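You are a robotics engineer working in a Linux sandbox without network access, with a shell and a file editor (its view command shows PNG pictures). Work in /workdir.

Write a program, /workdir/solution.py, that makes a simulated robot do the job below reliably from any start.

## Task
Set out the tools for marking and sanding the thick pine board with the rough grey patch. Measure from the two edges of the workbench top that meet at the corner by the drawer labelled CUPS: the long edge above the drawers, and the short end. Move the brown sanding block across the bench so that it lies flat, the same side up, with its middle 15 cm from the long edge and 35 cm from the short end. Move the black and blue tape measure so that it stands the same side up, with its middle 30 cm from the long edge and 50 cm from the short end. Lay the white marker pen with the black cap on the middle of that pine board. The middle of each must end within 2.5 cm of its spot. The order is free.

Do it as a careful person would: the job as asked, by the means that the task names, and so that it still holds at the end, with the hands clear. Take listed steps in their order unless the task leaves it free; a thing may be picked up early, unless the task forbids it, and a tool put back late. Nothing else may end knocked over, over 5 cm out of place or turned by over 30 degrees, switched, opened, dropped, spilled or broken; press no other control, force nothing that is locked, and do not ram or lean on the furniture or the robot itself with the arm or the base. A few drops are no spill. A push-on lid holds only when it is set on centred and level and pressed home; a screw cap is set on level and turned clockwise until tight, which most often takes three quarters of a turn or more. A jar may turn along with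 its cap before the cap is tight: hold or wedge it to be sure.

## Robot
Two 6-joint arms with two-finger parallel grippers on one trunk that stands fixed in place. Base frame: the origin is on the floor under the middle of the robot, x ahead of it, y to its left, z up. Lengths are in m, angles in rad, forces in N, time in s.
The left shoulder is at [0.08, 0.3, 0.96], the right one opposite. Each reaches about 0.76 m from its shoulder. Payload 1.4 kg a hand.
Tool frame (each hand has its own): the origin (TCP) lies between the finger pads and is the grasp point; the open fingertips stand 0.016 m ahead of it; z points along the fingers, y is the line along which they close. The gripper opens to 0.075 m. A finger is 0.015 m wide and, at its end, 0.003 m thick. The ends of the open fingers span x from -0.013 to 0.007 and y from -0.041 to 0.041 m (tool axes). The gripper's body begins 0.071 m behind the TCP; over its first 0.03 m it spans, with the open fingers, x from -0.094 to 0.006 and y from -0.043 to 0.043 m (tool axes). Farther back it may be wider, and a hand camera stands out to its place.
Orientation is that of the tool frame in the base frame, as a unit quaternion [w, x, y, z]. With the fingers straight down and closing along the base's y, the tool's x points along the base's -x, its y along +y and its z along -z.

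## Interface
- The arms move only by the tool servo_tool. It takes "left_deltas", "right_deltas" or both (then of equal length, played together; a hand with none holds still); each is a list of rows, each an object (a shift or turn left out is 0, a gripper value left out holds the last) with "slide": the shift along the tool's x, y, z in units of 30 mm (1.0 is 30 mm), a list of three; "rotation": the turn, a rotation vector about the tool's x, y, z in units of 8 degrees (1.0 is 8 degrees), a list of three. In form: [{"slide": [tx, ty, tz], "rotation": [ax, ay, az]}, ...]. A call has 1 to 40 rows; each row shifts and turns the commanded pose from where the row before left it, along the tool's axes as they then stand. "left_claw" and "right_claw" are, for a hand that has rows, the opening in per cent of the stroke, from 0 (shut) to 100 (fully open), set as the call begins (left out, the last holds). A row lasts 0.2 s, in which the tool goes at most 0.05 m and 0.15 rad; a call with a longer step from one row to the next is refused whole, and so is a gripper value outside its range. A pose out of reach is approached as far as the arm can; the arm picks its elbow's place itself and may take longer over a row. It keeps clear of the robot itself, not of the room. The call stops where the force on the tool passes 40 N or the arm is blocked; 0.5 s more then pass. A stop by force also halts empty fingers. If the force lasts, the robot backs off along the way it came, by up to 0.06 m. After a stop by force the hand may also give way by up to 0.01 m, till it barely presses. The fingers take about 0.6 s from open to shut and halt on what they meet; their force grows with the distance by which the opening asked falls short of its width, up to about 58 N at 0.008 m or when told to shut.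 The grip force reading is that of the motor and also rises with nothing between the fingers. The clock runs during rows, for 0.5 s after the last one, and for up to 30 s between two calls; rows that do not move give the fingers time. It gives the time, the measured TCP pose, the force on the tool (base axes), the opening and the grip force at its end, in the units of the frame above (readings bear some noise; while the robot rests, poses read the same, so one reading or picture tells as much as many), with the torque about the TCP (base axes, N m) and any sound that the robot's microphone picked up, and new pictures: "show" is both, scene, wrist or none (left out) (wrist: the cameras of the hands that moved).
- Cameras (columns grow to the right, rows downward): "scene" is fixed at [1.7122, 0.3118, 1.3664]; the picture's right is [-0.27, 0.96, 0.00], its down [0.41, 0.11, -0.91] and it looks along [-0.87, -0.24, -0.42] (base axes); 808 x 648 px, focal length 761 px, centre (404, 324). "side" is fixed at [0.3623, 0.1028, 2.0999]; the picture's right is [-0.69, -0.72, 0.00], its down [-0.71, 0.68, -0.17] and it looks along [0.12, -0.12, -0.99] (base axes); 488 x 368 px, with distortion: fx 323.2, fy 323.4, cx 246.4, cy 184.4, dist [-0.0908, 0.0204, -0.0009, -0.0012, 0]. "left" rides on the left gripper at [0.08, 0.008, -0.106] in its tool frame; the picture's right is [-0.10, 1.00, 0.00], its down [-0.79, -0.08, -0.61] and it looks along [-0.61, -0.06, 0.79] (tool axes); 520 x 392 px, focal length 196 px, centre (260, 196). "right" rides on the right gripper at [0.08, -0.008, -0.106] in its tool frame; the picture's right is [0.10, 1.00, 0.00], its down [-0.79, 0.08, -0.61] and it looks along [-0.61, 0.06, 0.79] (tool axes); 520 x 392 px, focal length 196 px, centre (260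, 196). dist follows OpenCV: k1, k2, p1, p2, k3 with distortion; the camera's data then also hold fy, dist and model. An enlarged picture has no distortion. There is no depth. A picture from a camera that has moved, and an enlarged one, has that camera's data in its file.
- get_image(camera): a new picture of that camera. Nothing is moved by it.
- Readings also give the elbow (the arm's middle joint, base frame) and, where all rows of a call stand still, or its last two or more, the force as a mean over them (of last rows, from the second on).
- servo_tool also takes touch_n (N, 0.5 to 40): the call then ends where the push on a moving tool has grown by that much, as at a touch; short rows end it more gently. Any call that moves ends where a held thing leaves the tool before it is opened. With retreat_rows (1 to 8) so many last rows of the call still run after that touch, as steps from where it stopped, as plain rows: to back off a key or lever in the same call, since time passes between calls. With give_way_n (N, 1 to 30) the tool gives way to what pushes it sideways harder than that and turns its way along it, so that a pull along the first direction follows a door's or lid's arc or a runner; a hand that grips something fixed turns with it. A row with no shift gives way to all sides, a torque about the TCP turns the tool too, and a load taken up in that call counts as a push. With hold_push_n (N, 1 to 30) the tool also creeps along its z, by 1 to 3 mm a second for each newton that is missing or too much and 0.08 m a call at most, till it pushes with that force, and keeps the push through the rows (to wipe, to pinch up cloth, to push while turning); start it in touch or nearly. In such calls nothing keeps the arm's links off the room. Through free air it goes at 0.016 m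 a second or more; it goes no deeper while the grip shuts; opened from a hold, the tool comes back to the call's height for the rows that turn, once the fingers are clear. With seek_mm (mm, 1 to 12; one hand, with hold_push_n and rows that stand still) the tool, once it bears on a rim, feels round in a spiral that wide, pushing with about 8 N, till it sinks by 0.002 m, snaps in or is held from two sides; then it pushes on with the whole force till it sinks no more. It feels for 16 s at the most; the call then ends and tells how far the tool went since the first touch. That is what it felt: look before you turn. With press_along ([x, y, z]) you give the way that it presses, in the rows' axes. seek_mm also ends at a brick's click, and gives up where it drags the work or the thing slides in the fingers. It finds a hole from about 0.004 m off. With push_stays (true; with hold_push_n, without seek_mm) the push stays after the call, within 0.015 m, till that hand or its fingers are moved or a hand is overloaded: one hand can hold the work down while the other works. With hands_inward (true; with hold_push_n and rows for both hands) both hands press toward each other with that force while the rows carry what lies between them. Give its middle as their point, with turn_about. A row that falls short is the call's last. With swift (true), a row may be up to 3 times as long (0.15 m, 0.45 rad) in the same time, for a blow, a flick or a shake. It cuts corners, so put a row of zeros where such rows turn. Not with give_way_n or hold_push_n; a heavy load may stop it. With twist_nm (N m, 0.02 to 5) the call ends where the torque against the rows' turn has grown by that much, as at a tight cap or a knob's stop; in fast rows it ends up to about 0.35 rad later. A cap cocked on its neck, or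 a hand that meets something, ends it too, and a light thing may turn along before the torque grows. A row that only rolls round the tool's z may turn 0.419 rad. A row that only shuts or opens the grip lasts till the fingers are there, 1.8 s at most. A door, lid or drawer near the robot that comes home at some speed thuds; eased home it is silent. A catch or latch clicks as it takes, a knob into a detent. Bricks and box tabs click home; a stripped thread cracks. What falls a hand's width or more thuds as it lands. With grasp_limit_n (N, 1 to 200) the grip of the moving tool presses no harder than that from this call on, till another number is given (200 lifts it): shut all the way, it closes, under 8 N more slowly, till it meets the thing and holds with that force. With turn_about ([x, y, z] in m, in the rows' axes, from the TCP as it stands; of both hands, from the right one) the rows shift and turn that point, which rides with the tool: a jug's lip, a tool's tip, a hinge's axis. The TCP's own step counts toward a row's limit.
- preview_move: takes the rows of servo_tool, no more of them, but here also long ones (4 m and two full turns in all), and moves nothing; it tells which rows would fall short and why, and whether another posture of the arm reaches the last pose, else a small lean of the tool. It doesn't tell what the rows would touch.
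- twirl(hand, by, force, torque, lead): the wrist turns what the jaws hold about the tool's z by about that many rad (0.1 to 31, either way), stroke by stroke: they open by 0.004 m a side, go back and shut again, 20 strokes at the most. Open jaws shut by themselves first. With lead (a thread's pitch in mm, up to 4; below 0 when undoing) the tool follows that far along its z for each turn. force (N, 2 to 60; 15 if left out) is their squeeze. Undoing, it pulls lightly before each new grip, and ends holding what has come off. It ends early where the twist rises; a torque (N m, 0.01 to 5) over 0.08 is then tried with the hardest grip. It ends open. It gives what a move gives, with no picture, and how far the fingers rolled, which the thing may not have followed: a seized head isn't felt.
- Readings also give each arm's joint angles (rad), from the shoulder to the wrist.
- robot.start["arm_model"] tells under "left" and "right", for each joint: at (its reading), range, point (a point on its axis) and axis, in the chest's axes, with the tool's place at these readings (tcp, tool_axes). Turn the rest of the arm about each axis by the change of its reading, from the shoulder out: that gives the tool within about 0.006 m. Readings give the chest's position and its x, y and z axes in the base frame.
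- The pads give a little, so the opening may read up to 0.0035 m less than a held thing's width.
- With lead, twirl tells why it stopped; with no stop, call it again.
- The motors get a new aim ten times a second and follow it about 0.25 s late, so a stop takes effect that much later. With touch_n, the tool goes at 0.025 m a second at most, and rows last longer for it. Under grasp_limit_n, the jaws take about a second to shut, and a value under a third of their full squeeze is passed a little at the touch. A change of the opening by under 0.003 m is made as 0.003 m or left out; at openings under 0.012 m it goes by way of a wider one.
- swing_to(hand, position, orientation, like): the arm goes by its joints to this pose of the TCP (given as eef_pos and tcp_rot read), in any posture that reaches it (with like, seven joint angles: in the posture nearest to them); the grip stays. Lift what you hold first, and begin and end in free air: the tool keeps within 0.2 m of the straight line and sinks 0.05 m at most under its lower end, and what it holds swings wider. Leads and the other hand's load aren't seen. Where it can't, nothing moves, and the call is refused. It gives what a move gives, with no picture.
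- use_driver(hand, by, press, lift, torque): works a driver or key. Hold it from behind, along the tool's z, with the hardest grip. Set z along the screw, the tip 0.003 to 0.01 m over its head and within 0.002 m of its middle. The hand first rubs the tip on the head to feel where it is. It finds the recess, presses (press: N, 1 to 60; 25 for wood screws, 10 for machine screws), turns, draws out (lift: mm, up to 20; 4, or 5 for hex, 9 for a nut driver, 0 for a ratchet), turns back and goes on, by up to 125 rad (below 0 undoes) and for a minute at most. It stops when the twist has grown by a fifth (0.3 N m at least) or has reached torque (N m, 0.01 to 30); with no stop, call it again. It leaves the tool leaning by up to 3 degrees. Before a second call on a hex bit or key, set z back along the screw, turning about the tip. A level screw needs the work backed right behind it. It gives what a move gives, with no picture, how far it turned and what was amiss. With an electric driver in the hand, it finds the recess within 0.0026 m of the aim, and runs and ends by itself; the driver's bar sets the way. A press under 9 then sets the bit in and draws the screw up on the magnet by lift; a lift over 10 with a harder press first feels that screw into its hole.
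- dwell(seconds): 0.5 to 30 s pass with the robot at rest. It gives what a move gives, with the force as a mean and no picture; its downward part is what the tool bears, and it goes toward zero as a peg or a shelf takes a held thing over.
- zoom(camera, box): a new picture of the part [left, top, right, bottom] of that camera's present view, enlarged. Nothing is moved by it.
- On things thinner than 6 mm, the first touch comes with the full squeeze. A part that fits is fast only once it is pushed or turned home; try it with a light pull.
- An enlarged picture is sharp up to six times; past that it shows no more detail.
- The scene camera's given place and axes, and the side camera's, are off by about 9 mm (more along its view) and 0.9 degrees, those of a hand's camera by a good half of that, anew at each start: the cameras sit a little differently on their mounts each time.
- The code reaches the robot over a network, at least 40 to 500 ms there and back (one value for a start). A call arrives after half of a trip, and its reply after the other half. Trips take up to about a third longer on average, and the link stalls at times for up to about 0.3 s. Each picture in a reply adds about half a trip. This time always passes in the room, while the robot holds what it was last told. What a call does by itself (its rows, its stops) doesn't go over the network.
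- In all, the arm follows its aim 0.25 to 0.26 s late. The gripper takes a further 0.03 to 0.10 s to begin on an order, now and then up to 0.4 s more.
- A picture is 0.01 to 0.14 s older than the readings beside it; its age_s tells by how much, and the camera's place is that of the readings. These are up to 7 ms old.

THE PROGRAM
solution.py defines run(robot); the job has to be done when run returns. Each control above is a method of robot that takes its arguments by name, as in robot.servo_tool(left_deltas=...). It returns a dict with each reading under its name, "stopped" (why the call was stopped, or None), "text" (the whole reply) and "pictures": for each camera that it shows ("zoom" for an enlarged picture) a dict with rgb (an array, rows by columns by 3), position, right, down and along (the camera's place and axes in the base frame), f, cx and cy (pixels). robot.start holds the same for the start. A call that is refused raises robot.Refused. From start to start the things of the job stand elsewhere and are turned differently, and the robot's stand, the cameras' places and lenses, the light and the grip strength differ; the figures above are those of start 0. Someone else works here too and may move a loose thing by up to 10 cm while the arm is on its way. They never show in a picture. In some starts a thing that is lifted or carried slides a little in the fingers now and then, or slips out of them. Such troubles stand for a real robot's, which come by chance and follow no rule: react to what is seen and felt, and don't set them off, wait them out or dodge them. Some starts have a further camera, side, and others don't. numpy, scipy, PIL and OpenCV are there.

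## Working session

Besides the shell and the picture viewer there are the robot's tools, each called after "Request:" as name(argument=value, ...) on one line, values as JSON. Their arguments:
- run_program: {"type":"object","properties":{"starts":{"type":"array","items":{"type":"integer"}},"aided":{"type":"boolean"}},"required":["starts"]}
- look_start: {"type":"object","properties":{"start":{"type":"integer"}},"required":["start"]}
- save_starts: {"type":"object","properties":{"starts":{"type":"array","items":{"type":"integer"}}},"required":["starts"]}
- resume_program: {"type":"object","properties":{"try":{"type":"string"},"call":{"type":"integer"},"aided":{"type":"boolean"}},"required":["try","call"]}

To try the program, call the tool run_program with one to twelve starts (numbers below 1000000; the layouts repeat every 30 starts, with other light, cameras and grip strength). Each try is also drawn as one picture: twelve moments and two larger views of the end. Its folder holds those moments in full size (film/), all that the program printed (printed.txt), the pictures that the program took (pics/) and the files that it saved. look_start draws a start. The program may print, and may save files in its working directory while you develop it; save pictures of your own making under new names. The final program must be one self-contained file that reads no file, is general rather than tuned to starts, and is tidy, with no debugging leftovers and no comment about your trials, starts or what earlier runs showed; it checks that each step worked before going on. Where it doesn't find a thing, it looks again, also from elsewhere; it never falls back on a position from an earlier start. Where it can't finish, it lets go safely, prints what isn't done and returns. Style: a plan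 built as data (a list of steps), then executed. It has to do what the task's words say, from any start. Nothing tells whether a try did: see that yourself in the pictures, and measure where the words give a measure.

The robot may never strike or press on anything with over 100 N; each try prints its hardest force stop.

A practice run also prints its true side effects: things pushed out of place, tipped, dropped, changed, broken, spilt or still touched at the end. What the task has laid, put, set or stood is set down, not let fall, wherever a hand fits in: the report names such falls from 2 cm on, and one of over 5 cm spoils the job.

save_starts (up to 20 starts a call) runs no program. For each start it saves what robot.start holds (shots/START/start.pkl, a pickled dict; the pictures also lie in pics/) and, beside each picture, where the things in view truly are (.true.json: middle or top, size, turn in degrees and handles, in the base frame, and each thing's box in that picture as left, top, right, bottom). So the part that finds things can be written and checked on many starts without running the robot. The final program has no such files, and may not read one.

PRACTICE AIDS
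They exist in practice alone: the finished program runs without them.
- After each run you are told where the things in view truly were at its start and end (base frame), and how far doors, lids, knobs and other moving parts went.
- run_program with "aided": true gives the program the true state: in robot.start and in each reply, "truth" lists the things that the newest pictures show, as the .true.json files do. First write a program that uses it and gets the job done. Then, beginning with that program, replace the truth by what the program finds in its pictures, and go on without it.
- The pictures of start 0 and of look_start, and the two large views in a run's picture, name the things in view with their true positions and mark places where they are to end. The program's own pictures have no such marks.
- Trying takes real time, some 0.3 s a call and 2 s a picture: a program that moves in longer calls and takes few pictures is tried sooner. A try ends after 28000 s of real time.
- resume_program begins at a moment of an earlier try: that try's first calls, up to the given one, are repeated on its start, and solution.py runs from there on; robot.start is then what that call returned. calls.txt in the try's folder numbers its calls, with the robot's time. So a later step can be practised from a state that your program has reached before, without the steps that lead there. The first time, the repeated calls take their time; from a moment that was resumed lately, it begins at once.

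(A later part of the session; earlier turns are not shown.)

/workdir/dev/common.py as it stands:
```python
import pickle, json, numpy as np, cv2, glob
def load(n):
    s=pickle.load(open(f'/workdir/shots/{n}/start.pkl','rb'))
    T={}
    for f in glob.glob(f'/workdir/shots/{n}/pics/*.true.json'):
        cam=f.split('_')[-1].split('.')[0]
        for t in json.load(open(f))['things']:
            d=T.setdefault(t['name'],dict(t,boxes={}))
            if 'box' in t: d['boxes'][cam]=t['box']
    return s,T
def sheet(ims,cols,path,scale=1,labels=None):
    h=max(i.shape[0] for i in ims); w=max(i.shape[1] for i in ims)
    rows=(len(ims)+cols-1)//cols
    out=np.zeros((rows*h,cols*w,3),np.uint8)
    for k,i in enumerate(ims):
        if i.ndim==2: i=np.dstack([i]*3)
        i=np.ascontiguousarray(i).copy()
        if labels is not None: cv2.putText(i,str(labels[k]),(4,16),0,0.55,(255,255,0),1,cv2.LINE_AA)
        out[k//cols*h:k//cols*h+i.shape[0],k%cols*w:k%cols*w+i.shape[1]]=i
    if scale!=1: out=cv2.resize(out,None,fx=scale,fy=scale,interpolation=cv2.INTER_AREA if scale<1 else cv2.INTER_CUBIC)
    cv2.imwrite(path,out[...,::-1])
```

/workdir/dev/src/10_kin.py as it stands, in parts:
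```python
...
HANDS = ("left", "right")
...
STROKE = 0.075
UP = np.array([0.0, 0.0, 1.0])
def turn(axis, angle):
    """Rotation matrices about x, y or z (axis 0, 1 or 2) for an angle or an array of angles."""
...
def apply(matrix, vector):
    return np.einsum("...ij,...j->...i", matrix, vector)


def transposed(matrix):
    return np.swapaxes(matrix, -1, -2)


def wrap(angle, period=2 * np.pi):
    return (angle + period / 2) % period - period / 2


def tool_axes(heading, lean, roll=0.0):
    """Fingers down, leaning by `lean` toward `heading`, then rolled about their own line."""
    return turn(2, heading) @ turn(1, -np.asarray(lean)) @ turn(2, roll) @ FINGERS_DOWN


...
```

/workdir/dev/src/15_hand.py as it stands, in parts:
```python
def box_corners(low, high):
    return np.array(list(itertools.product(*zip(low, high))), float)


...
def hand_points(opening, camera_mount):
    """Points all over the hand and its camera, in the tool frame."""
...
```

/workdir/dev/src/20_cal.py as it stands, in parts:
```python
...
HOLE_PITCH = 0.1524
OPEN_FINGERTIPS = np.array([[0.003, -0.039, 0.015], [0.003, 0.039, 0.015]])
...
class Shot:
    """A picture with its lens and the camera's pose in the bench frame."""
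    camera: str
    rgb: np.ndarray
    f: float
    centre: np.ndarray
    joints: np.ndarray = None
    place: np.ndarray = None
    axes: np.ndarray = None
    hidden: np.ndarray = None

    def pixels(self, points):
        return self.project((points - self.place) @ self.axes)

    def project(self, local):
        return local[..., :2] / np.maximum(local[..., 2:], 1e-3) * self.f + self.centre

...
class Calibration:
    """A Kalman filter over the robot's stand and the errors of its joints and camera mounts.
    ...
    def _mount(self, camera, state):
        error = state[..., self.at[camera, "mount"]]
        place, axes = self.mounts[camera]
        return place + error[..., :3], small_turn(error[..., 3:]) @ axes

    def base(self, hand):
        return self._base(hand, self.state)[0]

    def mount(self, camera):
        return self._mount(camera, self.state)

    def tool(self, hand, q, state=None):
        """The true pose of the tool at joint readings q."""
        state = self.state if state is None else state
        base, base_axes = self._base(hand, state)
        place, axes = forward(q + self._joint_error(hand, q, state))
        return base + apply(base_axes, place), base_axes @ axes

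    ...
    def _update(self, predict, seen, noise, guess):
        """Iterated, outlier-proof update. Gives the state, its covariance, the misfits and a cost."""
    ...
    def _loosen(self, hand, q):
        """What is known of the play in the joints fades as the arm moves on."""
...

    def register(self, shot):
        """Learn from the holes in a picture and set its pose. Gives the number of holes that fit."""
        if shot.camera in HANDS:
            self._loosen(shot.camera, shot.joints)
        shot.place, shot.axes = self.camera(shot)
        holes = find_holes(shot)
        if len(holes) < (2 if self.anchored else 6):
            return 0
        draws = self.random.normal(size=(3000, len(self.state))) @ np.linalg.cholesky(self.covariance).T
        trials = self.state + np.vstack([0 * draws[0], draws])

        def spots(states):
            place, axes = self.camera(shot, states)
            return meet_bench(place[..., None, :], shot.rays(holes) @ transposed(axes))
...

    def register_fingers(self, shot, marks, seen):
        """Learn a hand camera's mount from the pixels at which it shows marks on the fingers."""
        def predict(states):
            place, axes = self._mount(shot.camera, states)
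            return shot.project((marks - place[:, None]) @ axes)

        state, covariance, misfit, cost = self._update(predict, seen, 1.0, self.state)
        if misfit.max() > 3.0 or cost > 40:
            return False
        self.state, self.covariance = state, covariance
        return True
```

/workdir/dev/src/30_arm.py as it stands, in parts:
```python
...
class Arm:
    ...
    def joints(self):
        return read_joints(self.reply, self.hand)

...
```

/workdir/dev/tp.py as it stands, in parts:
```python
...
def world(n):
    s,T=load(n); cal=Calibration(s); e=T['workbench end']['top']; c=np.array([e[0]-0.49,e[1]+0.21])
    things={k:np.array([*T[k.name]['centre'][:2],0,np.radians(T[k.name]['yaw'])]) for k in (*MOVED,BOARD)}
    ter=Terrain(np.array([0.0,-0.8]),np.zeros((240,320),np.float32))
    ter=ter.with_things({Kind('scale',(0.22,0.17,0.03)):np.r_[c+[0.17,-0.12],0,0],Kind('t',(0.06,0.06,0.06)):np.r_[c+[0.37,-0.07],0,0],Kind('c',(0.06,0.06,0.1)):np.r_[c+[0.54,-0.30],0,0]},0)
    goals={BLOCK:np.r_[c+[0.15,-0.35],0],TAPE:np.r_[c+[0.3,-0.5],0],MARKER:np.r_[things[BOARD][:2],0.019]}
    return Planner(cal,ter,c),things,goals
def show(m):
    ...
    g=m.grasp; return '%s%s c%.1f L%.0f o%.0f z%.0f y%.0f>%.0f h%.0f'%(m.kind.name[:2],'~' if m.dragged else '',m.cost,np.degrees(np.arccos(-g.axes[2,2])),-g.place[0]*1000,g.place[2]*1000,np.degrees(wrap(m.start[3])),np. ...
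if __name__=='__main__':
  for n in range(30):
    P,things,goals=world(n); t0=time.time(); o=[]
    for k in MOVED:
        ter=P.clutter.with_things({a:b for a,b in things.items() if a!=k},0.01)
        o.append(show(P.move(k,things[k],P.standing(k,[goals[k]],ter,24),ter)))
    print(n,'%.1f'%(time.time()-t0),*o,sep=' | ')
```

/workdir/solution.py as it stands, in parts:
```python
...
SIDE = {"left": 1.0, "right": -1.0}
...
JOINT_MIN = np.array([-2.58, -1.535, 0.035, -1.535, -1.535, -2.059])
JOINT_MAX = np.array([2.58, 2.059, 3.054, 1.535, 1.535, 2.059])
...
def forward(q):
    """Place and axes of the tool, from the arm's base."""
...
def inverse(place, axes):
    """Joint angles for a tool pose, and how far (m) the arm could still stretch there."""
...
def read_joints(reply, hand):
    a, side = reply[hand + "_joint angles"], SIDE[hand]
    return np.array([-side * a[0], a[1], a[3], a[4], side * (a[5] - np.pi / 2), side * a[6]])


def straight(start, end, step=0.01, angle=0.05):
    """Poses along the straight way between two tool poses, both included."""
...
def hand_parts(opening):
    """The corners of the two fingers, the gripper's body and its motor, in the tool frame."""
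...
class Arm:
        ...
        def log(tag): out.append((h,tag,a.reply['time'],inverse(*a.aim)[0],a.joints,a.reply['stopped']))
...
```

```bash
cd /workdir/dev; cat > src/18_things.py <<'E'


# ----------------------------------------------------------------------------------------------
# The things of the job. A thing's pose is x, y, z of the middle of its foot, and its yaw.
# ----------------------------------------------------------------------------------------------
@dataclass(frozen=True)
class Kind:
    name: str
    size: tuple
    tip_heights: tuple = ()   # where the fingertips may take it, above its foot; the best first
    grip_offsets: tuple = ()  # how far before its middle they may take it
    twists: tuple = (0,)      # degrees by which the closing fingers may turn it
    tilts: tuple = (0,)       # degrees by which its far end may stand up as it is set down

    def footprint(self, step=0.01):
        along, across = (np.linspace(-side / 2, side / 2, int(side / step) + 2) for side in self.size[:2])
        return np.array(list(itertools.product(along, across, [0.0])))


BLOCK = Kind("sanding block", (0.11, 0.062, 0.03), (0.006, 0.012, 0.017), (0, 0.012, 0.024, 0.036))
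TAPE = Kind("tape measure", (0.072, 0.032, 0.067), (0.022, 0.03), (0, 0.008), (0, -8, 8, -16, 16))
MARKER = Kind("marker pen", (0.135, 0.02, 0.018), (0.0,), (0, 0.012, 0.024, 0.036, 0.046, 0.056), (0, -10, 10),
              (0, 4, 8, 12))
BOARD = Kind("pine board", (0.2, 0.14, 0.019))
MOVED = (TAPE, BLOCK, MARKER)


def posed(pose, points):
    """Points of a thing's frame in the bench frame, for one pose or many."""
    return pose[..., None, :3] + points @ transposed(turn(2, pose[..., 3]))
E
cat > src/50_plan.py <<'E'


# ----------------------------------------------------------------------------------------------
# Planning: which hand takes which thing how, along which route, and in which order.
# ----------------------------------------------------------------------------------------------
HOVER, READY = 0.125, 0.07  # the hand comes in along its fingers and looks from these distances
LIFT = 0.02                 # a carried thing keeps this far above what it passes
LEAST_REACH, EASY_REACH = 0.005, 0.025
EASY_COST = 4.0             # a single move that costs more is weighed against two moves


@dataclass
class Terrain:
    """The height of whatever stands on the bench, on a grid."""
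    origin: np.ndarray
    heights: np.ndarray
    cell = 0.005

    def cells(self, points):
        index = np.rint((points[..., :2] - self.origin) / self.cell).astype(int)
        return tuple(np.clip(index[..., axis], 0, self.heights.shape[axis] - 1) for axis in (0, 1))

    def gap(self, points):
        """How far the lowest of each set of points stands above the terrain."""
        return (points[..., 2] - self.heights[self.cells(points)]).min(-1)

    def with_things(self, things, margin):
        heights = self.heights.copy()
        for kind, pose in things.items():
            cells = self.cells(posed(pose, kind.footprint(self.cell / 2)))
            heights[cells] = np.maximum(heights[cells], pose[2] + kind.size[2])
        disc = cv2.getStructuringElement(cv2.MORPH_ELLIPSE, (2 * round(margin / self.cell) + 1,) * 2)
        return Terrain(self.origin, cv2.dilate(heights, disc))


@dataclass
class Grasp:
    """The pose of a tool in the frame of the thing that it takes: one, or many in arrays."""
    hand: str
    place: np.ndarray
    axes: np.ndarray

    def __getitem__(self, index):
        return Grasp(self.hand, self.place[index], self.axes[index])

    def on(self, pose, back=0.0):
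        spin = turn(2, pose[..., 3])
        axes = spin @ self.axes
        return pose[..., :3] + apply(spin, self.place) - back * axes[..., 2], axes


@dataclass
class Move:
    """One hand takes a thing at `start` with `grasp`, and brings it to `end`, held as `hold`."""
    kind: Kind
    grasp: Grasp
    hold: Grasp
    start: np.ndarray
    end: np.ndarray
    route: np.ndarray
    cost: float
    dragged: bool = False


def lowest_tip(axes):
    """The lowest corner of the shut fingertips, from the TCP."""
    corners = box_corners((-0.012, -0.003, 0.016), (0.006, 0.003, 0.016)) @ transposed(axes)
    return corners[np.arange(len(axes)), corners[..., 2].argmin(-1)]


def pinches(kind, hand):
    """The ways to take a thing across its width, the holds to set it down with, and their costs."""
    lean, tilt, offset, height = np.array(list(itertools.product(
        np.radians(np.arange(0, 64, 3)), np.radians(kind.tilts), kind.grip_offsets, kind.tip_heights))).T
    grasp, hold = (Grasp(hand, np.c_[-offset, 0 * offset, height - lowest_tip(axes)[:, 2]], axes)
                   for axes in (tool_axes(0.0, lean), tool_axes(0.0, lean + tilt)))
    costs = (1.5 * (offset / (0.35 * kind.size[0]))**2 + 100 * (height - kind.tip_heights[0])
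             + 0.3 * lean**2 + 15 * tilt)
    return grasp, hold, costs


def presses(kind, hand):
    """The ways to lay shut fingertips on top of a thing, with the camera off to one side."""
    heading, lean, roll, offset = np.array(list(itertools.product(
        np.radians(np.arange(-40, 41, 10)), np.radians(np.arange(40, 69, 4)),
        np.radians([-90, -75, -60, 60, 75, 90]), kind.size[0] * np.array([0.15, 0.3])))).T
    axes = tool_axes(heading, lean, roll)
    place = np.c_[-offset, 0 * offset, 0 * offset + kind.size[2]] - lowest_tip(axes)
    return Grasp(hand, place, axes), lean**2 + heading**2 + 20 * offset


def total_cost(moves):
    return sum(move.cost + 2.0 for move in moves) if moves is not None else np.inf


class Planner:
    """Plans moves around the clutter, and steers clear of the grasps that have failed."""

    def __init__(self, calibration, clutter, near_edge, failed):
        self.calibration, self.clutter, self.near_edge, self.failed = calibration, clutter, near_edge, failed

    def hand(self, hand, opening):
        return hand_points(opening, self.calibration.mount(hand))

    def reach(self, hand, place, axes):
        return self.calibration.joints(hand, place, axes)[1]

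    def strain(self, grasps, poses, terrain, opening=STROKE):
        """The cost of each grasp at each pose: endless where it is out of reach or meets something."""
        place, axes = grasps.on(poses[:, None])
        stops = place, place + LIFT * UP, place - HOVER * axes[..., 2]
        reach = np.min([self.reach(grasps.hand, stop, axes) for stop in stops], 0)
        good = reach > LEAST_REACH
        place, axes = place[good], axes[good]
        hand = self.hand(grasps.hand, opening)
        body = hand[:, 2] < -0.02
        points = place[:, None] + hand @ transposed(axes)
        sweep = [points - back * axes[:, None, :, 2] for back in np.linspace(0, HOVER, 6)]
        gap = np.min([terrain.gap(points[:, body]) for points in sweep], 0)
        tips = np.min([terrain.gap(points[:, ~body]) for points in sweep], 0)
        room = np.linalg.norm((sweep[-1] - self.calibration.base(grasps.hand))[..., :2], axis=-1).min(-1)
        costs = 4 * np.maximum(1 - reach[good] / EASY_REACH, 0)**2 + 3 * np.maximum(1 - gap / 0.02, 0)**2
        for failed_hand, failed_place, failed_axes in self.failed:
            apart = np.linalg.norm(place - failed_place, axis=-1) / 0.03
            apart += np.linalg.norm(axes - failed_axes, axis=(1, 2)) / 0.3
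            costs += (failed_hand == grasps.hand) * 2 * np.maximum(1 - apart, 0)
        strain = np.full(reach.shape, np.inf)
        strain[good] = np.where((gap > 0.003) & (tips > -0.001) & (room > 0.1), costs, np.inf)
        return strain

    def route(self, kind, hold, start, end, terrain):
        """The lowest and shortest carry between two poses, and its cost."""
        way = np.r_[end[:3] - start[:3], wrap(end[3] - start[3])]
        share = np.linspace(0, 1, 25)[:, None]
        points = np.vstack([kind.footprint(0.015), hold.place + self.hand(hold.hand, kind.size[1]) @ hold.axes.T])
        points = points[points[:, 2] < 0.1]
        least = max(start[2], end[2])
        aside = np.arange(-3, 4) * 0.035
        for bends in (np.zeros((1, 4)), np.array(list(itertools.product(aside, aside, [0], way[3] * np.r_[-1:2] / 4)))):
            routes = start + share * way + 4 * share * (1 - share) * bends[:, None]
            routes[..., 2] = 0
            floor = np.maximum(-terrain.gap(posed(routes, points)).min(-1), least)
            routes[..., 2] = floor[:, None] + LIFT
            reach = self.reach(hold.hand, *hold.on(routes)).min(-1)
            costs = (100 * (floor - least) + 8 * np.linalg.norm(bends[:, :2], axis=1)
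                     + 4 * np.maximum(1 - reach / (2 * LEAST_REACH), 0)**2)
            over_edge = routes[..., 0].min(-1) < min(start[0] - 0.005, self.near_edge + 0.05)
            costs[(reach < LEAST_REACH) | over_edge] = np.inf
            if costs.min() < 0.2:
                break
        return routes[costs.argmin()], costs.min()

    def carry(self, kind, pose, ends, terrain):
        """The best move that lifts a thing and sets it down in one of several poses, or None."""
        twists = np.radians(np.tile(kind.twists, 2))
        starts = pose + np.outer(twists + np.repeat([0, np.pi], len(kind.twists)), [0, 0, 0, 1])
        turning = np.abs(wrap(ends[None, :, 3] - starts[:, None, 3]))
        options = []
        for hand in HANDS:
            grasps, holds, costs = pinches(kind, hand)
            taking = self.strain(grasps, starts, terrain) + 6 * np.abs(twists)[:, None] + costs
            usable = np.isfinite(taking).any(0)
            grasps, holds = grasps[usable], holds[usable]
            costs = taking[:, None, usable] + self.strain(holds, ends, terrain) + 0.5 * turning[..., None]
            for start, end, index in zip(*np.unravel_index(np.argsort(costs, axis=None)[:8], costs.shape)):
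                options.append(Move(kind, grasps[index], holds[index], starts[start], ends[end], None,
                                    costs[start, end, index]))
        best, least = None, np.inf
        for move in sorted(options, key=lambda option: option.cost):
            if move.cost < least - 0.5:
                route, cost = self.route(kind, move.hold, move.start, move.end, terrain)
                if move.cost + cost < least:
                    best, least = replace(move, route=route, cost=move.cost + cost), move.cost + cost
        return best

    def drag(self, kind, pose, spot, terrain):
        """The best move that draws a flat thing to a spot with the fingertips on its top, or None."""
        start = np.r_[pose[:3], wrap(pose[3], np.pi)]
        route = np.linspace(start, np.r_[spot, start[3]], 8)
        if terrain.gap(posed(route, kind.footprint())).min() < -0.001:
            return None
        moves = []
        for hand in HANDS:
            grasps, costs = presses(kind, hand)
            costs = costs + self.strain(grasps, route[[0, -1]], terrain, 0.0).max(0) + EASY_COST
            grasp = grasps[costs.argmin()]
            moves.append(Move(kind, grasp, grasp, start, route[-1], route, costs.min(), dragged=True))
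        return min((move for move in moves if np.isfinite(move.cost)), key=lambda move: move.cost, default=None)

    def poses_at(self, kind, spot, terrain):
        """The poses in which a thing has room at a spot."""
        poses = np.array([[*spot, yaw] for yaw in np.radians(np.arange(0, 360, 15))])
        return poses[terrain.gap(posed(poses, kind.footprint())) > -0.001]

    def aside(self, kind, pose, terrain):
        """Moves that bring a thing a little way toward the robot or to one side."""
        for distance, angle in itertools.product((0.07, 0.13), np.radians([180, 145, 215, 100, 260])):
            spot = np.r_[pose[:2] + distance * np.array([np.cos(angle), np.sin(angle)]), 0.0]
            if spot[0] > self.near_edge + 0.08:
                move = self.carry(kind, pose, self.poses_at(kind, spot, terrain), terrain)
                if kind == BLOCK and abs(angle - np.pi) < 1 and (move is None or move.cost > EASY_COST):
                    move = min(move, self.drag(kind, pose, spot, terrain), key=lambda m: total_cost(m and [m]))
                if move:
                    yield move

    def terrain_for(self, kind, things):
        terrain = self.clutter.with_things({k: pose for k, pose in things.items() if k not in (kind, BOARD)}, 0.01)
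        return terrain.with_things({k: pose for k, pose in things.items() if k == BOARD}, 0.0)

    def transfer(self, kind, things, goal):
        """The one or two moves that bring a thing to its goal, or None."""
        terrain = self.terrain_for(kind, things)
        ends = self.poses_at(kind, goal, terrain)
        direct = self.carry(kind, things[kind], ends, terrain)
        options = [direct and [direct]]
        if len(ends) and (direct is None or direct.cost > EASY_COST):
            for first in self.aside(kind, things[kind], terrain):
                second = self.carry(kind, first.end, ends, terrain)
                options.append(second and [first, second])
        return min(options, key=total_cost)

    def in_best_order(self, things, goals):
        """The moves for as many goals as can be met, and the number of those that are left."""
        best = [], len(goals)
        for kind in goals:
            moves = self.transfer(kind, things, goals[kind])
            if moves:
                rest = {other: goal for other, goal in goals.items() if other != kind}
                later, left = self.in_best_order({**things, kind: moves[-1].end}, rest)
                best = min(best, (moves + later, left), key=lambda plan: (plan[1], total_cost(plan[0])))
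                if not left and total_cost(best[0]) < (2.0 + EASY_COST / 2) * len(goals):
                    break
        return best

    def moves(self, things, goals):
        """The moves for the goals; where things are in each other's way, one is first put aside."""
        moves, left = self.in_best_order(things, goals)
        if left and not moves:
            for kind in [kind for kind in MOVED if kind in things]:
                for first in self.aside(kind, things[kind], self.terrain_for(kind, things)):
                    later, still_left = self.in_best_order({**things, kind: first.end}, goals)
                    if still_left < left:
                        return [first] + later
        return moves

    def way(self, hand, start, end, things):
        """Joint angles by which to go from `start` to `end` with the hand clear of everything."""
        terrain, hand_shape = self.clutter.with_things(things, 0.025), self.hand(hand, STROKE)

        def gaps(stops):
            q = np.vstack([np.linspace(a, b, 15) for a, b in zip(stops, stops[1:])])
            place, axes = self.calibration.tool(hand, q)
            return terrain.gap(place[:, None] + hand_shape @ transposed(axes))

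        raised = np.array([0, -0.2, 0, 0, 0, 0])
        ways = [[start, *via, end] for via in ([], [(start + end) / 2 + raised], [start + raised, end + raised],
                                               [start + 2 * raised, end + 2 * raised])]
        enough = min(0.05, gaps(ways[0])[[0, -1]].min() - 0.005)
        return max(ways, key=lambda stops: min(gaps(stops).min(), enough))[1:]
E
cat >> tp.py <<'E'
E
python - <<'E'
s=open('/workdir/dev/tp.py').read()
s=s[:s.index("if __name__")]+'''if __name__=='__main__':
  for n in range(30):
    P,things,goals=world(n); t0=time.time(); goals={k:goals[k] for k in MOVED}
    M=P.moves(things,goals)
    print(n,'%.1f'%(time.time()-t0),*map(show,M),sep=' | ')
'''
s=s.replace("Planner(cal,ter,c)","Planner(cal,ter,c[0],[])")
open('/workdir/dev/tp.py','w').write(s)
E
python tp.py
```

```text
0 | 0.6 | ta c0.7 L54 o0 z36 y90>45 h20R | sa c0.1 L27 o0 z23 y0>0 h20L | ma c1.3 L39 o0 z16 y-10>0 h39R
1 | 0.8 | ta c1.0 L54 o8 z36 y90>30 h20R | sa c0.2 L48 o0 z21 y0>0 h20L | ma c0.1 L36 o0 z16 y0>0 h39R
2 | 0.8 | ta c1.3 L51 o0 z37 y-82>-60 h20L | sa c0.1 L36 o0 z22 y0>0 h20L | ma c0.2 L42 o0 z16 y0>0 h39R
3 | 0.8 | ta c0.6 L54 o0 z36 y-90>-60 h20L | sa c0.2 L45 o0 z22 y0>0 h20L | ma c0.1 L36 o0 z16 y0>0 h39R
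4 | 0.7 | ta c0.6 L54 o0 z36 y-90>-60 h20L | sa c0.2 L45 o0 z22 y0>0 h20L | ma c0.2 L45 o0 z16 y0>0 h39R
5 | 9.1 | ta c2.2 L54 o0 z36 y-74>-45 h20L | sa~ c5.5 L60 o30 z41 y0>0 h0L | sa c0.2 L45 o0 z22 y0>0 h20L | ma c0.9 L48 o24 z15 y0>15 h39R
6 | 0.6 | ta c2.7 L51 o0 z37 y-74>-15 h20L | sa c0.1 L30 o0 z23 y0>0 h20L | ma c1.0 L48 o24 z15 y0>15 h39R
7 | 0.8 | ta c0.5 L51 o0 z37 y-90>-60 h20L | sa c1.4 L48 o24 z21 y0>0 h20L | ma c0.1 L39 o0 z16 y0>0 h39R
8 | 1.1 | ta c1.0 L54 o8 z36 y90>30 h20R | sa c0.1 L30 o0 z23 y0>0 h20L | ma c0.1 L30 o0 z17 y0>0 h39R
9 | 8.2 | ma c1.3 L48 o36 z15 y0>0 h39R | ta c1.0 L54 o0 z36 y90>30 h20R | sa~ c5.9 L64 o48 z40 y0>0 h0L | sa c0.6 L48 o12 z21 y0>0 h20L
10 | 0.5 | ta c2.3 L54 o0 z36 y-74>-30 h20L | sa c0.1 L36 o0 z22 y0>0 h20L | ma c2.6 L48 o36 z15 y0>15 h39R
11 | 4.0 | ta c2.7 L54 o0 z36 y-74>-30 h20L | sa c3.0 L54 o36 z31 y0>0 h20L | ma c1.5 L48 o36 z15 y0>15 h39R
12 | 1.1 | ta c1.5 L54 o0 z36 y-82>-45 h20L | sa c0.1 L30 o0 z23 y0>0 h20L | ma c0.1 L36 o0 z16 y0>0 h39R
13 | 0.9 | ta c1.0 L54 o8 z36 y90>30 h20R | sa c0.1 L30 o0 z23 y0>0 h20L | ma c0.1 L36 o0 z16 y0>0 h39R
14 | 1.0 | ta c1.3 L54 o0 z36 y-82>-60 h20L | sa c0.2 L48 o0 z21 y0>0 h20L | ma c0.1 L30 o0 z17 y0>0 h39R
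15 | 9.2 | ma c0.8 L48 o24 z15 y0>0 h39R | ta c2.0 L57 o8 z36 y90>30 h20R | sa~ c5.4 L60 o29 z41 y0>0 h0L | sa c0.2 L45 o0 z22 y0>0 h20L
16 | 12.1 | ta c0.5 L54 o0 z36 y90>60 h20R | sa c5.6 L57 o36 z31 y0>0 h20L | ma c1.2 L48 o36 z15 y0>0 h39R
17 | 0.6 | ta c0.5 L51 o0 z37 y-90>-60 h20L | sa c0.4 L48 o12 z21 y0>0 h20L | ma c0.4 L48 o0 z15 y0>0 h39R
18 | 1.0 | ta c0.6 L48 o0 z37 y90>45 h20R | sa c0.4 L33 o0 z23 y0>0 h20L | ma c0.1 L30 o0 z17 y0>0 h39R
19 | 0.6 | ta c1.3 L51 o0 z37 y-82>-60 h20L | sa c0.2 L39 o0 z22 y0>0 h20L | ma c0.1 L33 o0 z17 y0>0 h39R
20 | 1.0 | ta c2.6 L54 o8 z36 y-74>-60 h20L | sa c0.2 L42 o0 z22 y0>0 h20L | ma c0.1 L27 o0 z17 y0>0 h39R
21 | 1.1 | ta c1.3 L54 o8 z36 y90>30 h20R | sa c0.1 L30 o0 z23 y0>0 h20L | ma c0.0 L21 o0 z17 y0>0 h39R
22 | 3.6 | sa~ c4.8 L40 o24 z44 y0>0 h0L | sa c0.0 L21 o0 z23 y0>0 h20L | ma c0.2 L42 o0 z16 y0>0 h39R
23 | 0.8 | ta c0.5 L51 o0 z37 y-90>-60 h20L | sa c0.1 L39 o0 z22 y0>0 h20L | ma c0.1 L39 o0 z16 y0>0 h39R
24 | 0.8 | ta c1.3 L51 o0 z37 y-82>-60 h20L | sa c0.2 L45 o0 z22 y0>0 h20L | ma c0.3 L45 o12 z16 y0>0 h39R
25 | 1.4 | ta c2.7 L42 o0 z38 y-74>-45 h20L | sa c0.1 L27 o0 z23 y0>0 h20L | ma c0.1 L27 o0 z17 y0>0 h39R
26 | 1.0 | ta c1.0 L54 o8 z36 y90>30 h20R | sa c0.1 L24 o0 z23 y0>0 h20L | ma c0.1 L30 o0 z17 y0>0 h39R
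27 | 0.9 | ta c0.6 L45 o0 z38 y-90>-45 h20L | sa c0.1 L27 o0 z23 y0>0 h20L | ma c0.2 L42 o0 z16 y0>0 h39R
28 | 8.6 | ta c3.2 L54 o8 z36 y-74>-15 h20L | sa~ c6.1 L68 o48 z39 y0>0 h0L | sa c0.4 L48 o12 z21 y0>0 h20L | ma c8.1 L48 o56 z15 y0>15 h39R
29 | 0.7 | ta c0.6 L48 o0 z37 y-90>-45 h20L | sa c0.1 L36 o0 z22 y0>0 h20L | ma c0.5 L48 o12 z15 y0>0 h39R
```

```bash
cd /workdir/dev; python - <<'E'
s=open('src/50_plan.py').read()
s=s.replace("HOVER, READY = 0.125, 0.07  # the hand comes in along its fingers and looks from these distances\nLIFT = 0.02                 #","READY = 0.085   # the hand comes in and backs out this far along its fingers\nLIFT = 0.02     #")
s=s.replace("EASY_COST = 4.0             #","EASY_COST = 4.0  #")
s=s.replace("np.linspace(0, HOVER, 6)","np.linspace(0, READY, 4)").replace("HOVER","READY")
open('src/50_plan.py','w').write(s)
s=open('src/18_things.py').read()
s=s.replace("(0, -8, 8, -16, 16))","(0, -8, 8, -16, 16, -24, 24, -32, 32))")
open('src/18_things.py','w').write(s)
E
python tp.py | cut -c1-170 | awk 'NR%3==0 || /~/ || /^22/'
cat > src/60_job.py <<'E'


# ----------------------------------------------------------------------------------------------
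# The job.
# ----------------------------------------------------------------------------------------------
FROM_CORNER = {BLOCK: (0.15, -0.35), TAPE: (0.30, -0.50)}  # from the long edge, from the short end
GOOD_ENOUGH, ALLOWED = 0.012, 0.025
GRIP_FORCE = 35
ROUNDS = 12


class Trouble(Exception):
    """A step has not worked out; the bench has to be looked at anew."""


@dataclass
class Step:
    action: str
    move: Move


class Job:
    def __init__(self, robot):
        self.calibration = Calibration(robot.start)
        self.arms = {hand: Arm(robot, hand, self.calibration) for hand in HANDS}
        self.bench = Bench(robot, self.calibration)
        self.failed = []
        self.busy = None

    @property
    def planner(self):
        return Planner(self.calibration, self.bench.clutter, self.bench.corner[0], self.failed)

    def goals(self):
        goals = {kind: np.r_[self.bench.corner + offset, 0.0] for kind, offset in FROM_CORNER.items()}
        if BOARD in self.bench.things:
            goals[MARKER] = np.r_[self.bench.things[BOARD][:2], BOARD.size[2]]
        return goals

    def undone(self, tolerance):
        goals, things = self.goals(), self.bench.things
        return [kind for kind in MOVED if kind not in goals or kind not in things
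                or np.linalg.norm(things[kind][:3] - goals[kind]) > tolerance]

    def plan(self):
        goals = self.goals()
        goals = {kind: goals[kind] for kind in self.undone(GOOD_ENOUGH) if kind in goals and kind in self.bench.things}
        return [Step(action, move) for move in self.planner.moves(self.bench.things, goals)
                for action in (("approach", "press", "draw", "leave") if move.dragged else
                               ("approach", "take", "carry", "set_down", "leave"))]

    def travel(self, hand, q):
        arm = self.arms[hand]
        for stop in self.planner.way(hand, arm.joints, q, self.bench.things):
            if not arm.swing(stop):
                raise Trouble(f"the {hand} arm was stopped on its way")

    def park(self, hand):
        if np.abs(self.arms[hand].joints - posture(hand, *PARKED)).max() > 0.1:
            self.travel(hand, posture(hand, *PARKED))

    def raise_hands(self):
        for arm in self.arms.values():
            place, axes = arm.pose
            if place[2] < 0.1:
                arm.slide(np.r_[place[:2], 0.125], axes, step=0.025)

    def survey(self):
        shots = []
        for hand, other in zip(HANDS, HANDS[::-1]):
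            self.park(other)
            for view in VIEWS:
                self.travel(hand, posture(hand, *view))
                shots.append(self.arms[hand].shoot())
        self.park(HANDS[-1])
        self.bench.survey(shots)

    def follow_thing(self, move):
        """Look at the thing from close by, and shift the move's start to where it is."""
        pose = self.bench.check(move.kind, self.arms[move.grasp.hand].shoot())
        if pose is None:
            raise Trouble(f"the {move.kind.name} is no longer where it was")
        shift = pose - self.bench.things[move.kind]
        shift[3] = wrap(shift[3], np.pi)
        self.bench.things[move.kind], move.start = pose, move.start + shift

    def approach(self, move):
        hand = move.grasp.hand
        arm = self.arms[hand]
        self.park(HANDS[1 - HANDS.index(hand)])
        self.travel(hand, self.calibration.joints(hand, *move.grasp.on(move.start, READY))[0])
        self.busy = move
        for back in (READY, READY / 2):
            self.follow_thing(move)
            arm.settle(*move.grasp.on(move.start, back))
        self.follow_thing(move)

    def take(self, move):
        arm = self.arms[move.grasp.hand]
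        place, axes = move.grasp.on(move.start)
        if place[2] + lowest_tip(axes[None])[0, 2] < move.start[2] + 0.002:
            arm.touch_down(place, axes)
        else:
            arm.settle(place, axes)
        arm.grip(0.0, grasp_limit_n=GRIP_FORCE)
        self.check_grip(move)
        taken = arm.pose[0] - place
        move.hold = replace(move.hold, place=move.hold.place + turn(2, move.start[3]).T @ taken * [1, 0, 1])

    def check_grip(self, move):
        if not -0.008 < self.arms[move.grasp.hand].opening - move.kind.size[1] < 0.012:
            raise Trouble(f"the {move.kind.name} is not in the fingers")

    def carry(self, move):
        arm = self.arms[move.grasp.hand]
        route = move.route + np.outer(np.linspace(1, 0, len(move.route)), np.r_[move.start[:2] - move.route[0, :2], 0, 0])
        if not arm.trace(*move.hold.on(route), step=0.012):
            raise Trouble(f"the carrying of the {move.kind.name} was stopped")
        self.check_grip(move)
        arm.shoot()

    def set_down(self, move):
        arm = self.arms[move.grasp.hand]
        arm.touch_down(*move.hold.on(move.end))
        arm.grip(STROKE)

    def press(self, move):
        arm = self.arms[move.grasp.hand]
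        arm.grip(0.0, grasp_limit_n=GRIP_FORCE)
        arm.touch_down(*move.grasp.on(move.start), keep=0.012)

    def draw(self, move):
        arm = self.arms[move.grasp.hand]
        arm.slide(*move.grasp.on(move.end), step=0.006)

    def leave(self, move):
        arm = self.arms[move.grasp.hand]
        place, axes = arm.pose
        arm.slide(place - READY * axes[:, 2], axes, trail=0.0)
        if move.dragged:
            arm.grip(STROKE)
        self.busy = None
        self.bench.things[move.kind] = move.end
        pose = self.bench.check(move.kind, arm.shoot())
        if pose is None:
            raise Trouble(f"the {move.kind.name} is not where it was put")
        self.bench.things[move.kind] = pose

    def let_go(self):
        move, self.busy = self.busy, None
        if move:
            arm = self.arms[move.grasp.hand]
            arm.grip(STROKE)
            place, axes = arm.pose
            arm.slide(place - READY * axes[:, 2] * np.clip(1 - (place[2] - 0.03) / 0.06, 0, 1), axes, trail=0.0)


def run(robot):
    job = Job(robot)
    job.raise_hands()
    for _ in range(ROUNDS):
        try:
            job.survey()
            plan = job.plan()
            if not plan:
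                break
            for step in plan:
                getattr(job, step.action)(step.move)
        except Trouble as trouble:
            print(f"Looking again: {trouble}.")
            job.let_go()
    for kind in job.undone(ALLOWED):
        print(f"Not done: the {kind.name} is not in its place.")
E
cat > src/30_arm.py <<'E'


# ----------------------------------------------------------------------------------------------
# Driving an arm.
# ----------------------------------------------------------------------------------------------
ROW_SHIFT, ROW_TURN, ROWS_A_CALL = 0.03, np.radians(8), 40
# Postures of the left arm, in degrees: swivel, shoulder, elbow, the fingers' lean, yaw and roll.
PARKED = (35, 0, 80, 15, 0, 0)
VIEWS = ((-20, 26, 52, 20, 30, -90), (-30, 11, 46, 42, 30, -110),
         (-10, 29, 34, 35, -35, 100), (-35, 26, 52, 20, -30, 90))


def posture(hand, swivel, shoulder, elbow, lean, yaw, roll):
    side = SIDE[hand]
    return np.radians([side * swivel, shoulder, elbow, 180 - lean - shoulder - elbow, side * yaw, side * roll])


class Arm:
    """One arm with its gripper and camera, driven by where its tool truly is."""

    def __init__(self, robot, hand, calibration):
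        self.robot, self.hand, self.calibration = robot, hand, calibration
        self.reply = robot.start
        self.aim = forward(self.joints)

    @property
    def joints(self):
        return read_joints(self.reply, self.hand)

    @property
    def pose(self):
        return self.calibration.tool(self.hand, self.joints)

    @property
    def opening(self):
        return self.reply[self.hand + "_opening"]

    @property
    def trail(self):
        """How far the soft joints leave the tool behind its command."""
        return self.aim[0] - forward(self.joints)[0]

    def follow(self, places, axes, rest=1, **options):
        """Play commanded poses, one a row. Tells whether the arm got through them."""
        places, axes = np.vstack([self.aim[0], places]), np.concatenate([self.aim[1][None], axes])
        back = transposed(axes[:-1])
        slides = apply(back, np.diff(places, axis=0)) / ROW_SHIFT
        turns = Rotation.from_matrix(back @ axes[1:]).as_rotvec() / ROW_TURN
        rows = [{"slide": s.tolist(), "rotation": t.tolist()} for s, t in zip(slides, turns)]
        rows += [{"slide": [0, 0, 0]}] * rest
        for first in range(0, len(rows), ROWS_A_CALL):
            batch = {self.hand + "_deltas": rows[first:first + ROWS_A_CALL]}
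            self.reply = self.robot.servo_tool(**batch, **options)
            if self.reply["stopped"] or "out of reach" in self.reply["text"]:
                self.aim = forward(self.joints)
                return False
        self.aim = places[-1], axes[-1]
        return True

    def swing(self, q):
        """Go by the joints to the readings q."""
        start = inverse(*self.aim)[0]
        places, axes = forward(np.linspace(start, q, 60))
        shift = np.linalg.norm(np.diff(places, axis=0), axis=-1).max() / 0.035
        spin = Rotation.from_matrix(transposed(axes[:-1]) @ axes[1:]).magnitude().max() / 0.12
        return self.follow(*forward(np.linspace(start, q, int(59 * max(shift, spin)) + 2)[1:]), rest=2)

    def command(self, place, axes, trail):
        """The command, kept within the arm's range, that brings the tool to a true pose."""
        place, axes = forward(self.calibration.joints(self.hand, place, axes)[0])
        q = inverse(place + trail, axes)[0]
        return forward(np.clip(q, JOINT_MIN + 0.005, JOINT_MAX - 0.005))

    def trace(self, places, axes, step=0.01, trail=0.0):
        """Go through true poses, `step` metres a row at most."""
        stops = [self.aim, *zip(*self.command(places, axes, trail))]
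        legs = [straight(a, b, step / 4, 0.015) for a, b in zip(stops, stops[1:])]
        places, axes = (np.concatenate([leg[part][1:] for leg in legs]) for part in (0, 1))
        return self.follow(places[::-4][::-1], axes[::-4][::-1])

    def slide(self, place, axes, step=0.01, trail=None):
        return self.trace(place[None], axes[None], step, self.trail if trail is None else trail)

    def settle(self, place, axes, within=0.003):
        """Go straight to a true pose, and make up for what the joints fall short."""
        for attempt in range(3):
            if np.linalg.norm(self.pose[0] - place) > within:
                self.slide(place, axes)

    def touch_down(self, place, axes, keep=0.0):
        """Lower the tool to about a true pose, until the soft joints let it sink no farther."""
        self.slide(place + 0.008 * UP, axes)
        trail, depth = self.trail, 0.002
        self.slide(place - depth * UP, axes, 0.005, trail)
        for _ in range(5):
            height, depth = self.pose[0][2], depth + 0.004
            self.slide(place - depth * UP, axes, 0.005, trail)
            if height - self.pose[0][2] < 0.0012:
                break
        self.slide(np.r_[place[:2], self.pose[0][2] - keep], axes, 0.005, trail)

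    def grip(self, opening, **options):
        options[self.hand + "_claw"] = float(np.clip(100 * opening / STROKE, 0, 100))
        return self.follow(self.aim[0][None], self.aim[1][None], rest=6, **options)

    def shoot(self):
        picture = self.robot.get_image(camera=self.hand)["pictures"][self.hand]
        shot = Shot(self.hand, picture["rgb"], picture["f"], np.array([picture["cx"], picture["cy"]]) - 0.5,
                    self.joints, self.opening)
        return shot
E
python - <<'E'
s=open('/workdir/dev/src/20_cal.py').read()
s=s.replace("    joints: np.ndarray = None\n","    joints: np.ndarray = None\n    opening: float = STROKE\n")
s=s.replace('''        if shot.camera in HANDS:
            self._loosen(shot.camera, shot.joints)
''','''        if shot.camera in HANDS:
            self._loosen(shot.camera, shot.joints)
        shot.hidden = self._hidden(shot)
''')
s=s.replace('''    def register(self, shot):''','''    def _hidden(self, shot):
        """The pixels in which a hand's camera sees its own gripper."""
        place, axes = self.mount(shot.camera)
        mask = np.zeros(shot.rgb.shape[:2], np.uint8)
        for part in hand_parts(shot.opening) if shot.camera in HANDS else ():
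            cv2.fillConvexPoly(mask, cv2.convexHull(np.int32(shot.project((part - place) @ axes).round())), 1)
        return cv2.dilate(mask, np.ones((5, 5))) > 0

    def register(self, shot):''')
s=s[:s.index("    def register_fingers")]+'''    def register_fingers(self, shots):
        """Learn a hand camera's mount from its open fingertips, which stay dark against the wood."""
        shot = shots[0]

        def predict(states):
            place, axes = self._mount(shot.camera, states)
            return shot.project((OPEN_FINGERTIPS - place[:, None]) @ axes)

        colours = np.array([cv2.GaussianBlur(shot.rgb, (0, 0), 0.7) for shot in shots], float)
        warmth = (colours[..., 0] - colours[..., 2]).max(0)
        expected = predict(self.state[None])[0]
        column, row = expected.mean(0).astype(int)
        wood = np.median(warmth[row - 25:row + 25, column - 35:column + 35])
        parts = ndimage.label(warmth < 0.4 * wood)[0]
        gripper = np.argwhere(parts == parts[-40, column])[:, ::-1]
        tips = []
        for tip in expected:
            near = gripper[np.linalg.norm(gripper - tip, axis=1) < 25]
            if not len(near) or not parts[-40, column]:
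                return False
            top = near[:, 1].min()
            tips.append([near[near[:, 1] <= top + 1, 0].mean(), top - 0.5])
        state, covariance, misfit, cost = self._update(predict, np.array(tips), 1.0, self.state)
        if misfit.max() > 3.0 or cost > 25:
            return False
        self.state, self.covariance = state, covariance
        return True
'''
open('/workdir/dev/src/20_cal.py','w').write(s)
E
cat > stub.py <<'E'


class Bench:
    def __init__(self, robot, calibration):
        self.robot, self.calibration = robot, calibration
        self.things, self.corner, self.clutter = {}, np.zeros(2), Terrain(np.array([-1.0,-1.0]),np.zeros((440,400),np.float32))
        self.fingers=set()
    def truth(self,k):
        t=self.robot.truth[k.name]; p=np.array(t['centre'])-self.o
        return np.array([p[0],p[1],0.019 if k==MARKER and p[2]>0.02 else 0,np.radians(t['yaw'])])
    def survey(self, shots):
        cal=self.calibration
        for h in HANDS:
            if h not in self.fingers and cal.register_fingers([s for s in shots if s.camera==h]): self.fingers.add(h)
        order=[shots[i] for i in (2,1,0,3,6,5,4,7)]
        w=[s for s in order if not cal.register(s)]; w2=[s for s in w if not cal.register(s)]
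        LOG('survey fingers',self.fingers,'unreg',len(w),len(w2))
        self.robot.get_image(camera='side')
        e=self.robot.truth['workbench end']['top']; c=np.array([e[0]-0.49,e[1]+0.21]); L=c+[0.086,-0.143]; o=-cal.state[:2]; self.o=np.r_[o+wrap(L-o,HOLE_PITCH),0.9]
        self.corner=c=c-self.o[:2]
        self.things={k:self.truth(k) for k in (*MOVED,BOARD)}
        self.clutter=Terrain(np.array([-1.0,-1.0]),np.zeros((440,400),np.float32)).with_things({Kind('scale',(0.22,0.17,0.03)):np.r_[c+[0.17,-0.12],0,0],Kind('t',(0.06,0.06,0.06)):np.r_[c+[0.37,-0.07],0,0],Kind('c',(0.06,0.06,0.1)):np.r_[c+[0.54,-0.30],0,0]},0)
    def check(self,kind,shot):
        LOG('   holes',self.calibration.register(shot))
        p=self.truth(kind); d=p-self.things[kind]
        return p if np.linalg.norm(d[:2])<0.025 else None
E
cat > devtail.py <<'E'


import pickle, functools, traceback, time as _time
_LINES=[]
def LOG(*a): _LINES.append(' '.join(str(x) for x in a))
np.set_printoptions(precision=1,suppress=True,linewidth=200)
class Recorder:
    def __init__(s, robot):
        s._r=robot; s.start=robot.start; s.Refused=robot.Refused; s.log=[('start',{},robot.start,'')]; s.truth={}; s.tag=''; s._see(robot.start)
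    def _see(s,r):
        for t in r.get('truth') or []: s.truth[t['name']]=t
    def __getattr__(s,name):
        f=getattr(s._r,name)
        def call(**kw):
            r=f(**kw); s.log.append((name,{k:v for k,v in kw.items() if 'deltas' not in k},r,s.tag)); s._see(r)
            if r.get('stopped') or 'out of reach' in r.get('text',''): LOG('   !!',len(s.log)-1,r.get('stopped') or [l for l in r['text'].split('\n') if 'out of reach' in l])
            return r
        return call
def show(m):
    g=m.grasp; return '%s%s c%.1f L%.0f o%.0f z%.0f y%.0f>%.0f h%.0f'%(m.kind.name[:2],'~' if m.dragged else '',m.cost,np.degrees(np.arccos(-g.axes[2,2])),-g.place[0]*1000,g.place[2]*1000,np.degrees(wrap(m.start[3])),np.degrees(wrap(m.end[3])),m.route[0,2]*1000)+g.hand[0].upper()
def _wrap(cls,name,before=None,after=None):
    f=getattr(cls,name)
    def g(self,*a,**k):
        if before: before(self,*a,**k)
        r=f(self,*a,**k)
        if after: after(self,r,*a,**k)
        return r
    setattr(cls,name,g)
def _slid(arm,r,places,axes,*a,**k):
    p,R=arm.pose; LOG('     #%d err'%(len(arm.robot.log)-1),(p-places[-1])*1000,np.degrees(Rotation.from_matrix(R@axes[-1].T).as_rotvec()),'z %.1f'%(p[2]*1000),'trail',arm.trail*1000,'F',np.array(arm.reply[arm.hand+'_wrist_force']),'open %.1f'%(arm.opening*1000))
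_wrap(Arm,'trace',after=_slid)
_wrap(Arm,'grip',after=lambda arm,r,*a,**k: LOG('     grip %.1f %.0fN z %.1f'%(arm.opening*1000,arm.reply[arm.hand+'_grip_force'],arm.pose[0][2]*1000)))
def _begin(name):
    def f(job,move=None):
        r=job.arms['left'].robot; r.tag=(name,move.kind.name if move else None); LOG(name,show(move) if move and name=='approach' else '','#%d'%len(r.log))
    return f
def _end(job,res,move):
    r=job.arms['left'].robot
    if r.truth and hasattr(job.bench,'o'):
        r.get_image(camera='side'); t=r.truth[move.kind.name]; LOG('   true',(np.array(t['centre'])-job.bench.o-np.r_[move.end[:2],0])*1000,t['yaw'],t['tilt'])
for _n in ('approach','take','carry','set_down','press','draw','leave'): _wrap(Job,_n,before=_begin(_n),after=_end)
_wrap(Job,'survey',before=_begin('survey'))
_run=run
def run(robot):
    robot=Recorder(robot); t0=_time.process_time()
    try: _run(robot)
    except Exception: LOG(traceback.format_exc()); print(traceback.format_exc()[-600:])
    LOG('cpu',_time.process_time()-t0)
    open('log.txt','w').write('\n'.join(_LINES)+'\n'); pickle.dump(robot.log,open('log.pkl','wb'))
E
cat src/*.py stub.py devtail.py > ../solution.py; python -c "import ast;ast.parse(open('../solution.py').read())"
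```

```text
2 | 0.7 | ta c1.3 L51 o0 z37 y-82>-60 h20L | sa c0.1 L36 o0 z22 y0>0 h20L | ma c0.2 L42 o0 z16 y0>0 h39R
5 | 7.1 | ta c1.5 L54 o0 z36 y-82>-45 h20L | sa~ c5.5 L60 o30 z41 y0>0 h0L | sa c0.2 L45 o0 z22 y0>0 h20L | ma c0.9 L48 o24 z15 y0>15 h39R
8 | 0.9 | ta c1.0 L54 o0 z36 y-90>-30 h20L | sa c0.1 L30 o0 z23 y0>0 h20L | ma c0.1 L30 o0 z17 y0>0 h39R
9 | 6.7 | ma c1.3 L48 o36 z15 y0>0 h39R | ta c0.8 L54 o0 z36 y90>30 h20R | sa~ c5.9 L64 o48 z40 y0>0 h0L | sa c0.6 L48 o12 z21 y0>0 h20L
11 | 5.4 | ta c2.5 L54 o0 z36 y-74>-30 h20L | sa c3.0 L54 o36 z31 y0>0 h20L | ma c1.5 L48 o36 z15 y0>15 h39R
14 | 0.8 | ta c1.3 L51 o0 z37 y-82>-60 h20L | sa c0.2 L48 o0 z21 y0>0 h20L | ma c0.1 L24 o0 z17 y0>0 h39R
15 | 7.5 | ta c1.7 L54 o8 z36 y-90>-30 h20L | sa~ c5.5 L60 o28 z41 y0>0 h0L | sa c0.2 L45 o0 z22 y0>0 h20L | ma c0.8 L48 o24 z15 y0>0 h39R
17 | 0.6 | ta c0.5 L51 o0 z37 y-90>-60 h20L | sa c0.4 L48 o12 z21 y0>0 h20L | ma c0.4 L48 o0 z15 y0>0 h39R
20 | 1.0 | ta c2.6 L54 o8 z36 y-74>-60 h20L | sa c0.2 L42 o0 z22 y0>0 h20L | ma c0.1 L27 o0 z17 y0>0 h39R
22 | 10.1 | ta c3.2 L51 o0 z37 y-66>-30 h20L | sa~ c4.8 L40 o24 z44 y0>0 h0L | sa c0.0 L18 o0 z23 y0>0 h20L | ma c0.2 L42 o0 z16 y0>0 h39R
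23 | 0.8 | ta c0.5 L51 o0 z37 y-90>-60 h20L | sa c0.1 L39 o0 z22 y0>0 h20L | ma c0.1 L39 o0 z16 y0>0 h39R
26 | 0.9 | ta c1.0 L54 o8 z36 y90>30 h20R | sa c0.1 L24 o0 z23 y0>0 h20L | ma c0.1 L30 o0 z17 y0>0 h39R
28 | 8.4 | ta c3.2 L54 o8 z36 y-74>-15 h20L | sa~ c6.1 L68 o48 z39 y0>0 h0L | sa c0.4 L48 o12 z21 y0>0 h20L | ma c8.1 L48 o56 z15 y0>15 h39R
29 | 0.6 | ta c0.6 L48 o0 z37 y-90>-45 h20L | sa c0.1 L36 o0 z22 y0>0 h20L | ma c0.5 L48 o12 z15 y0>0 h39R
```

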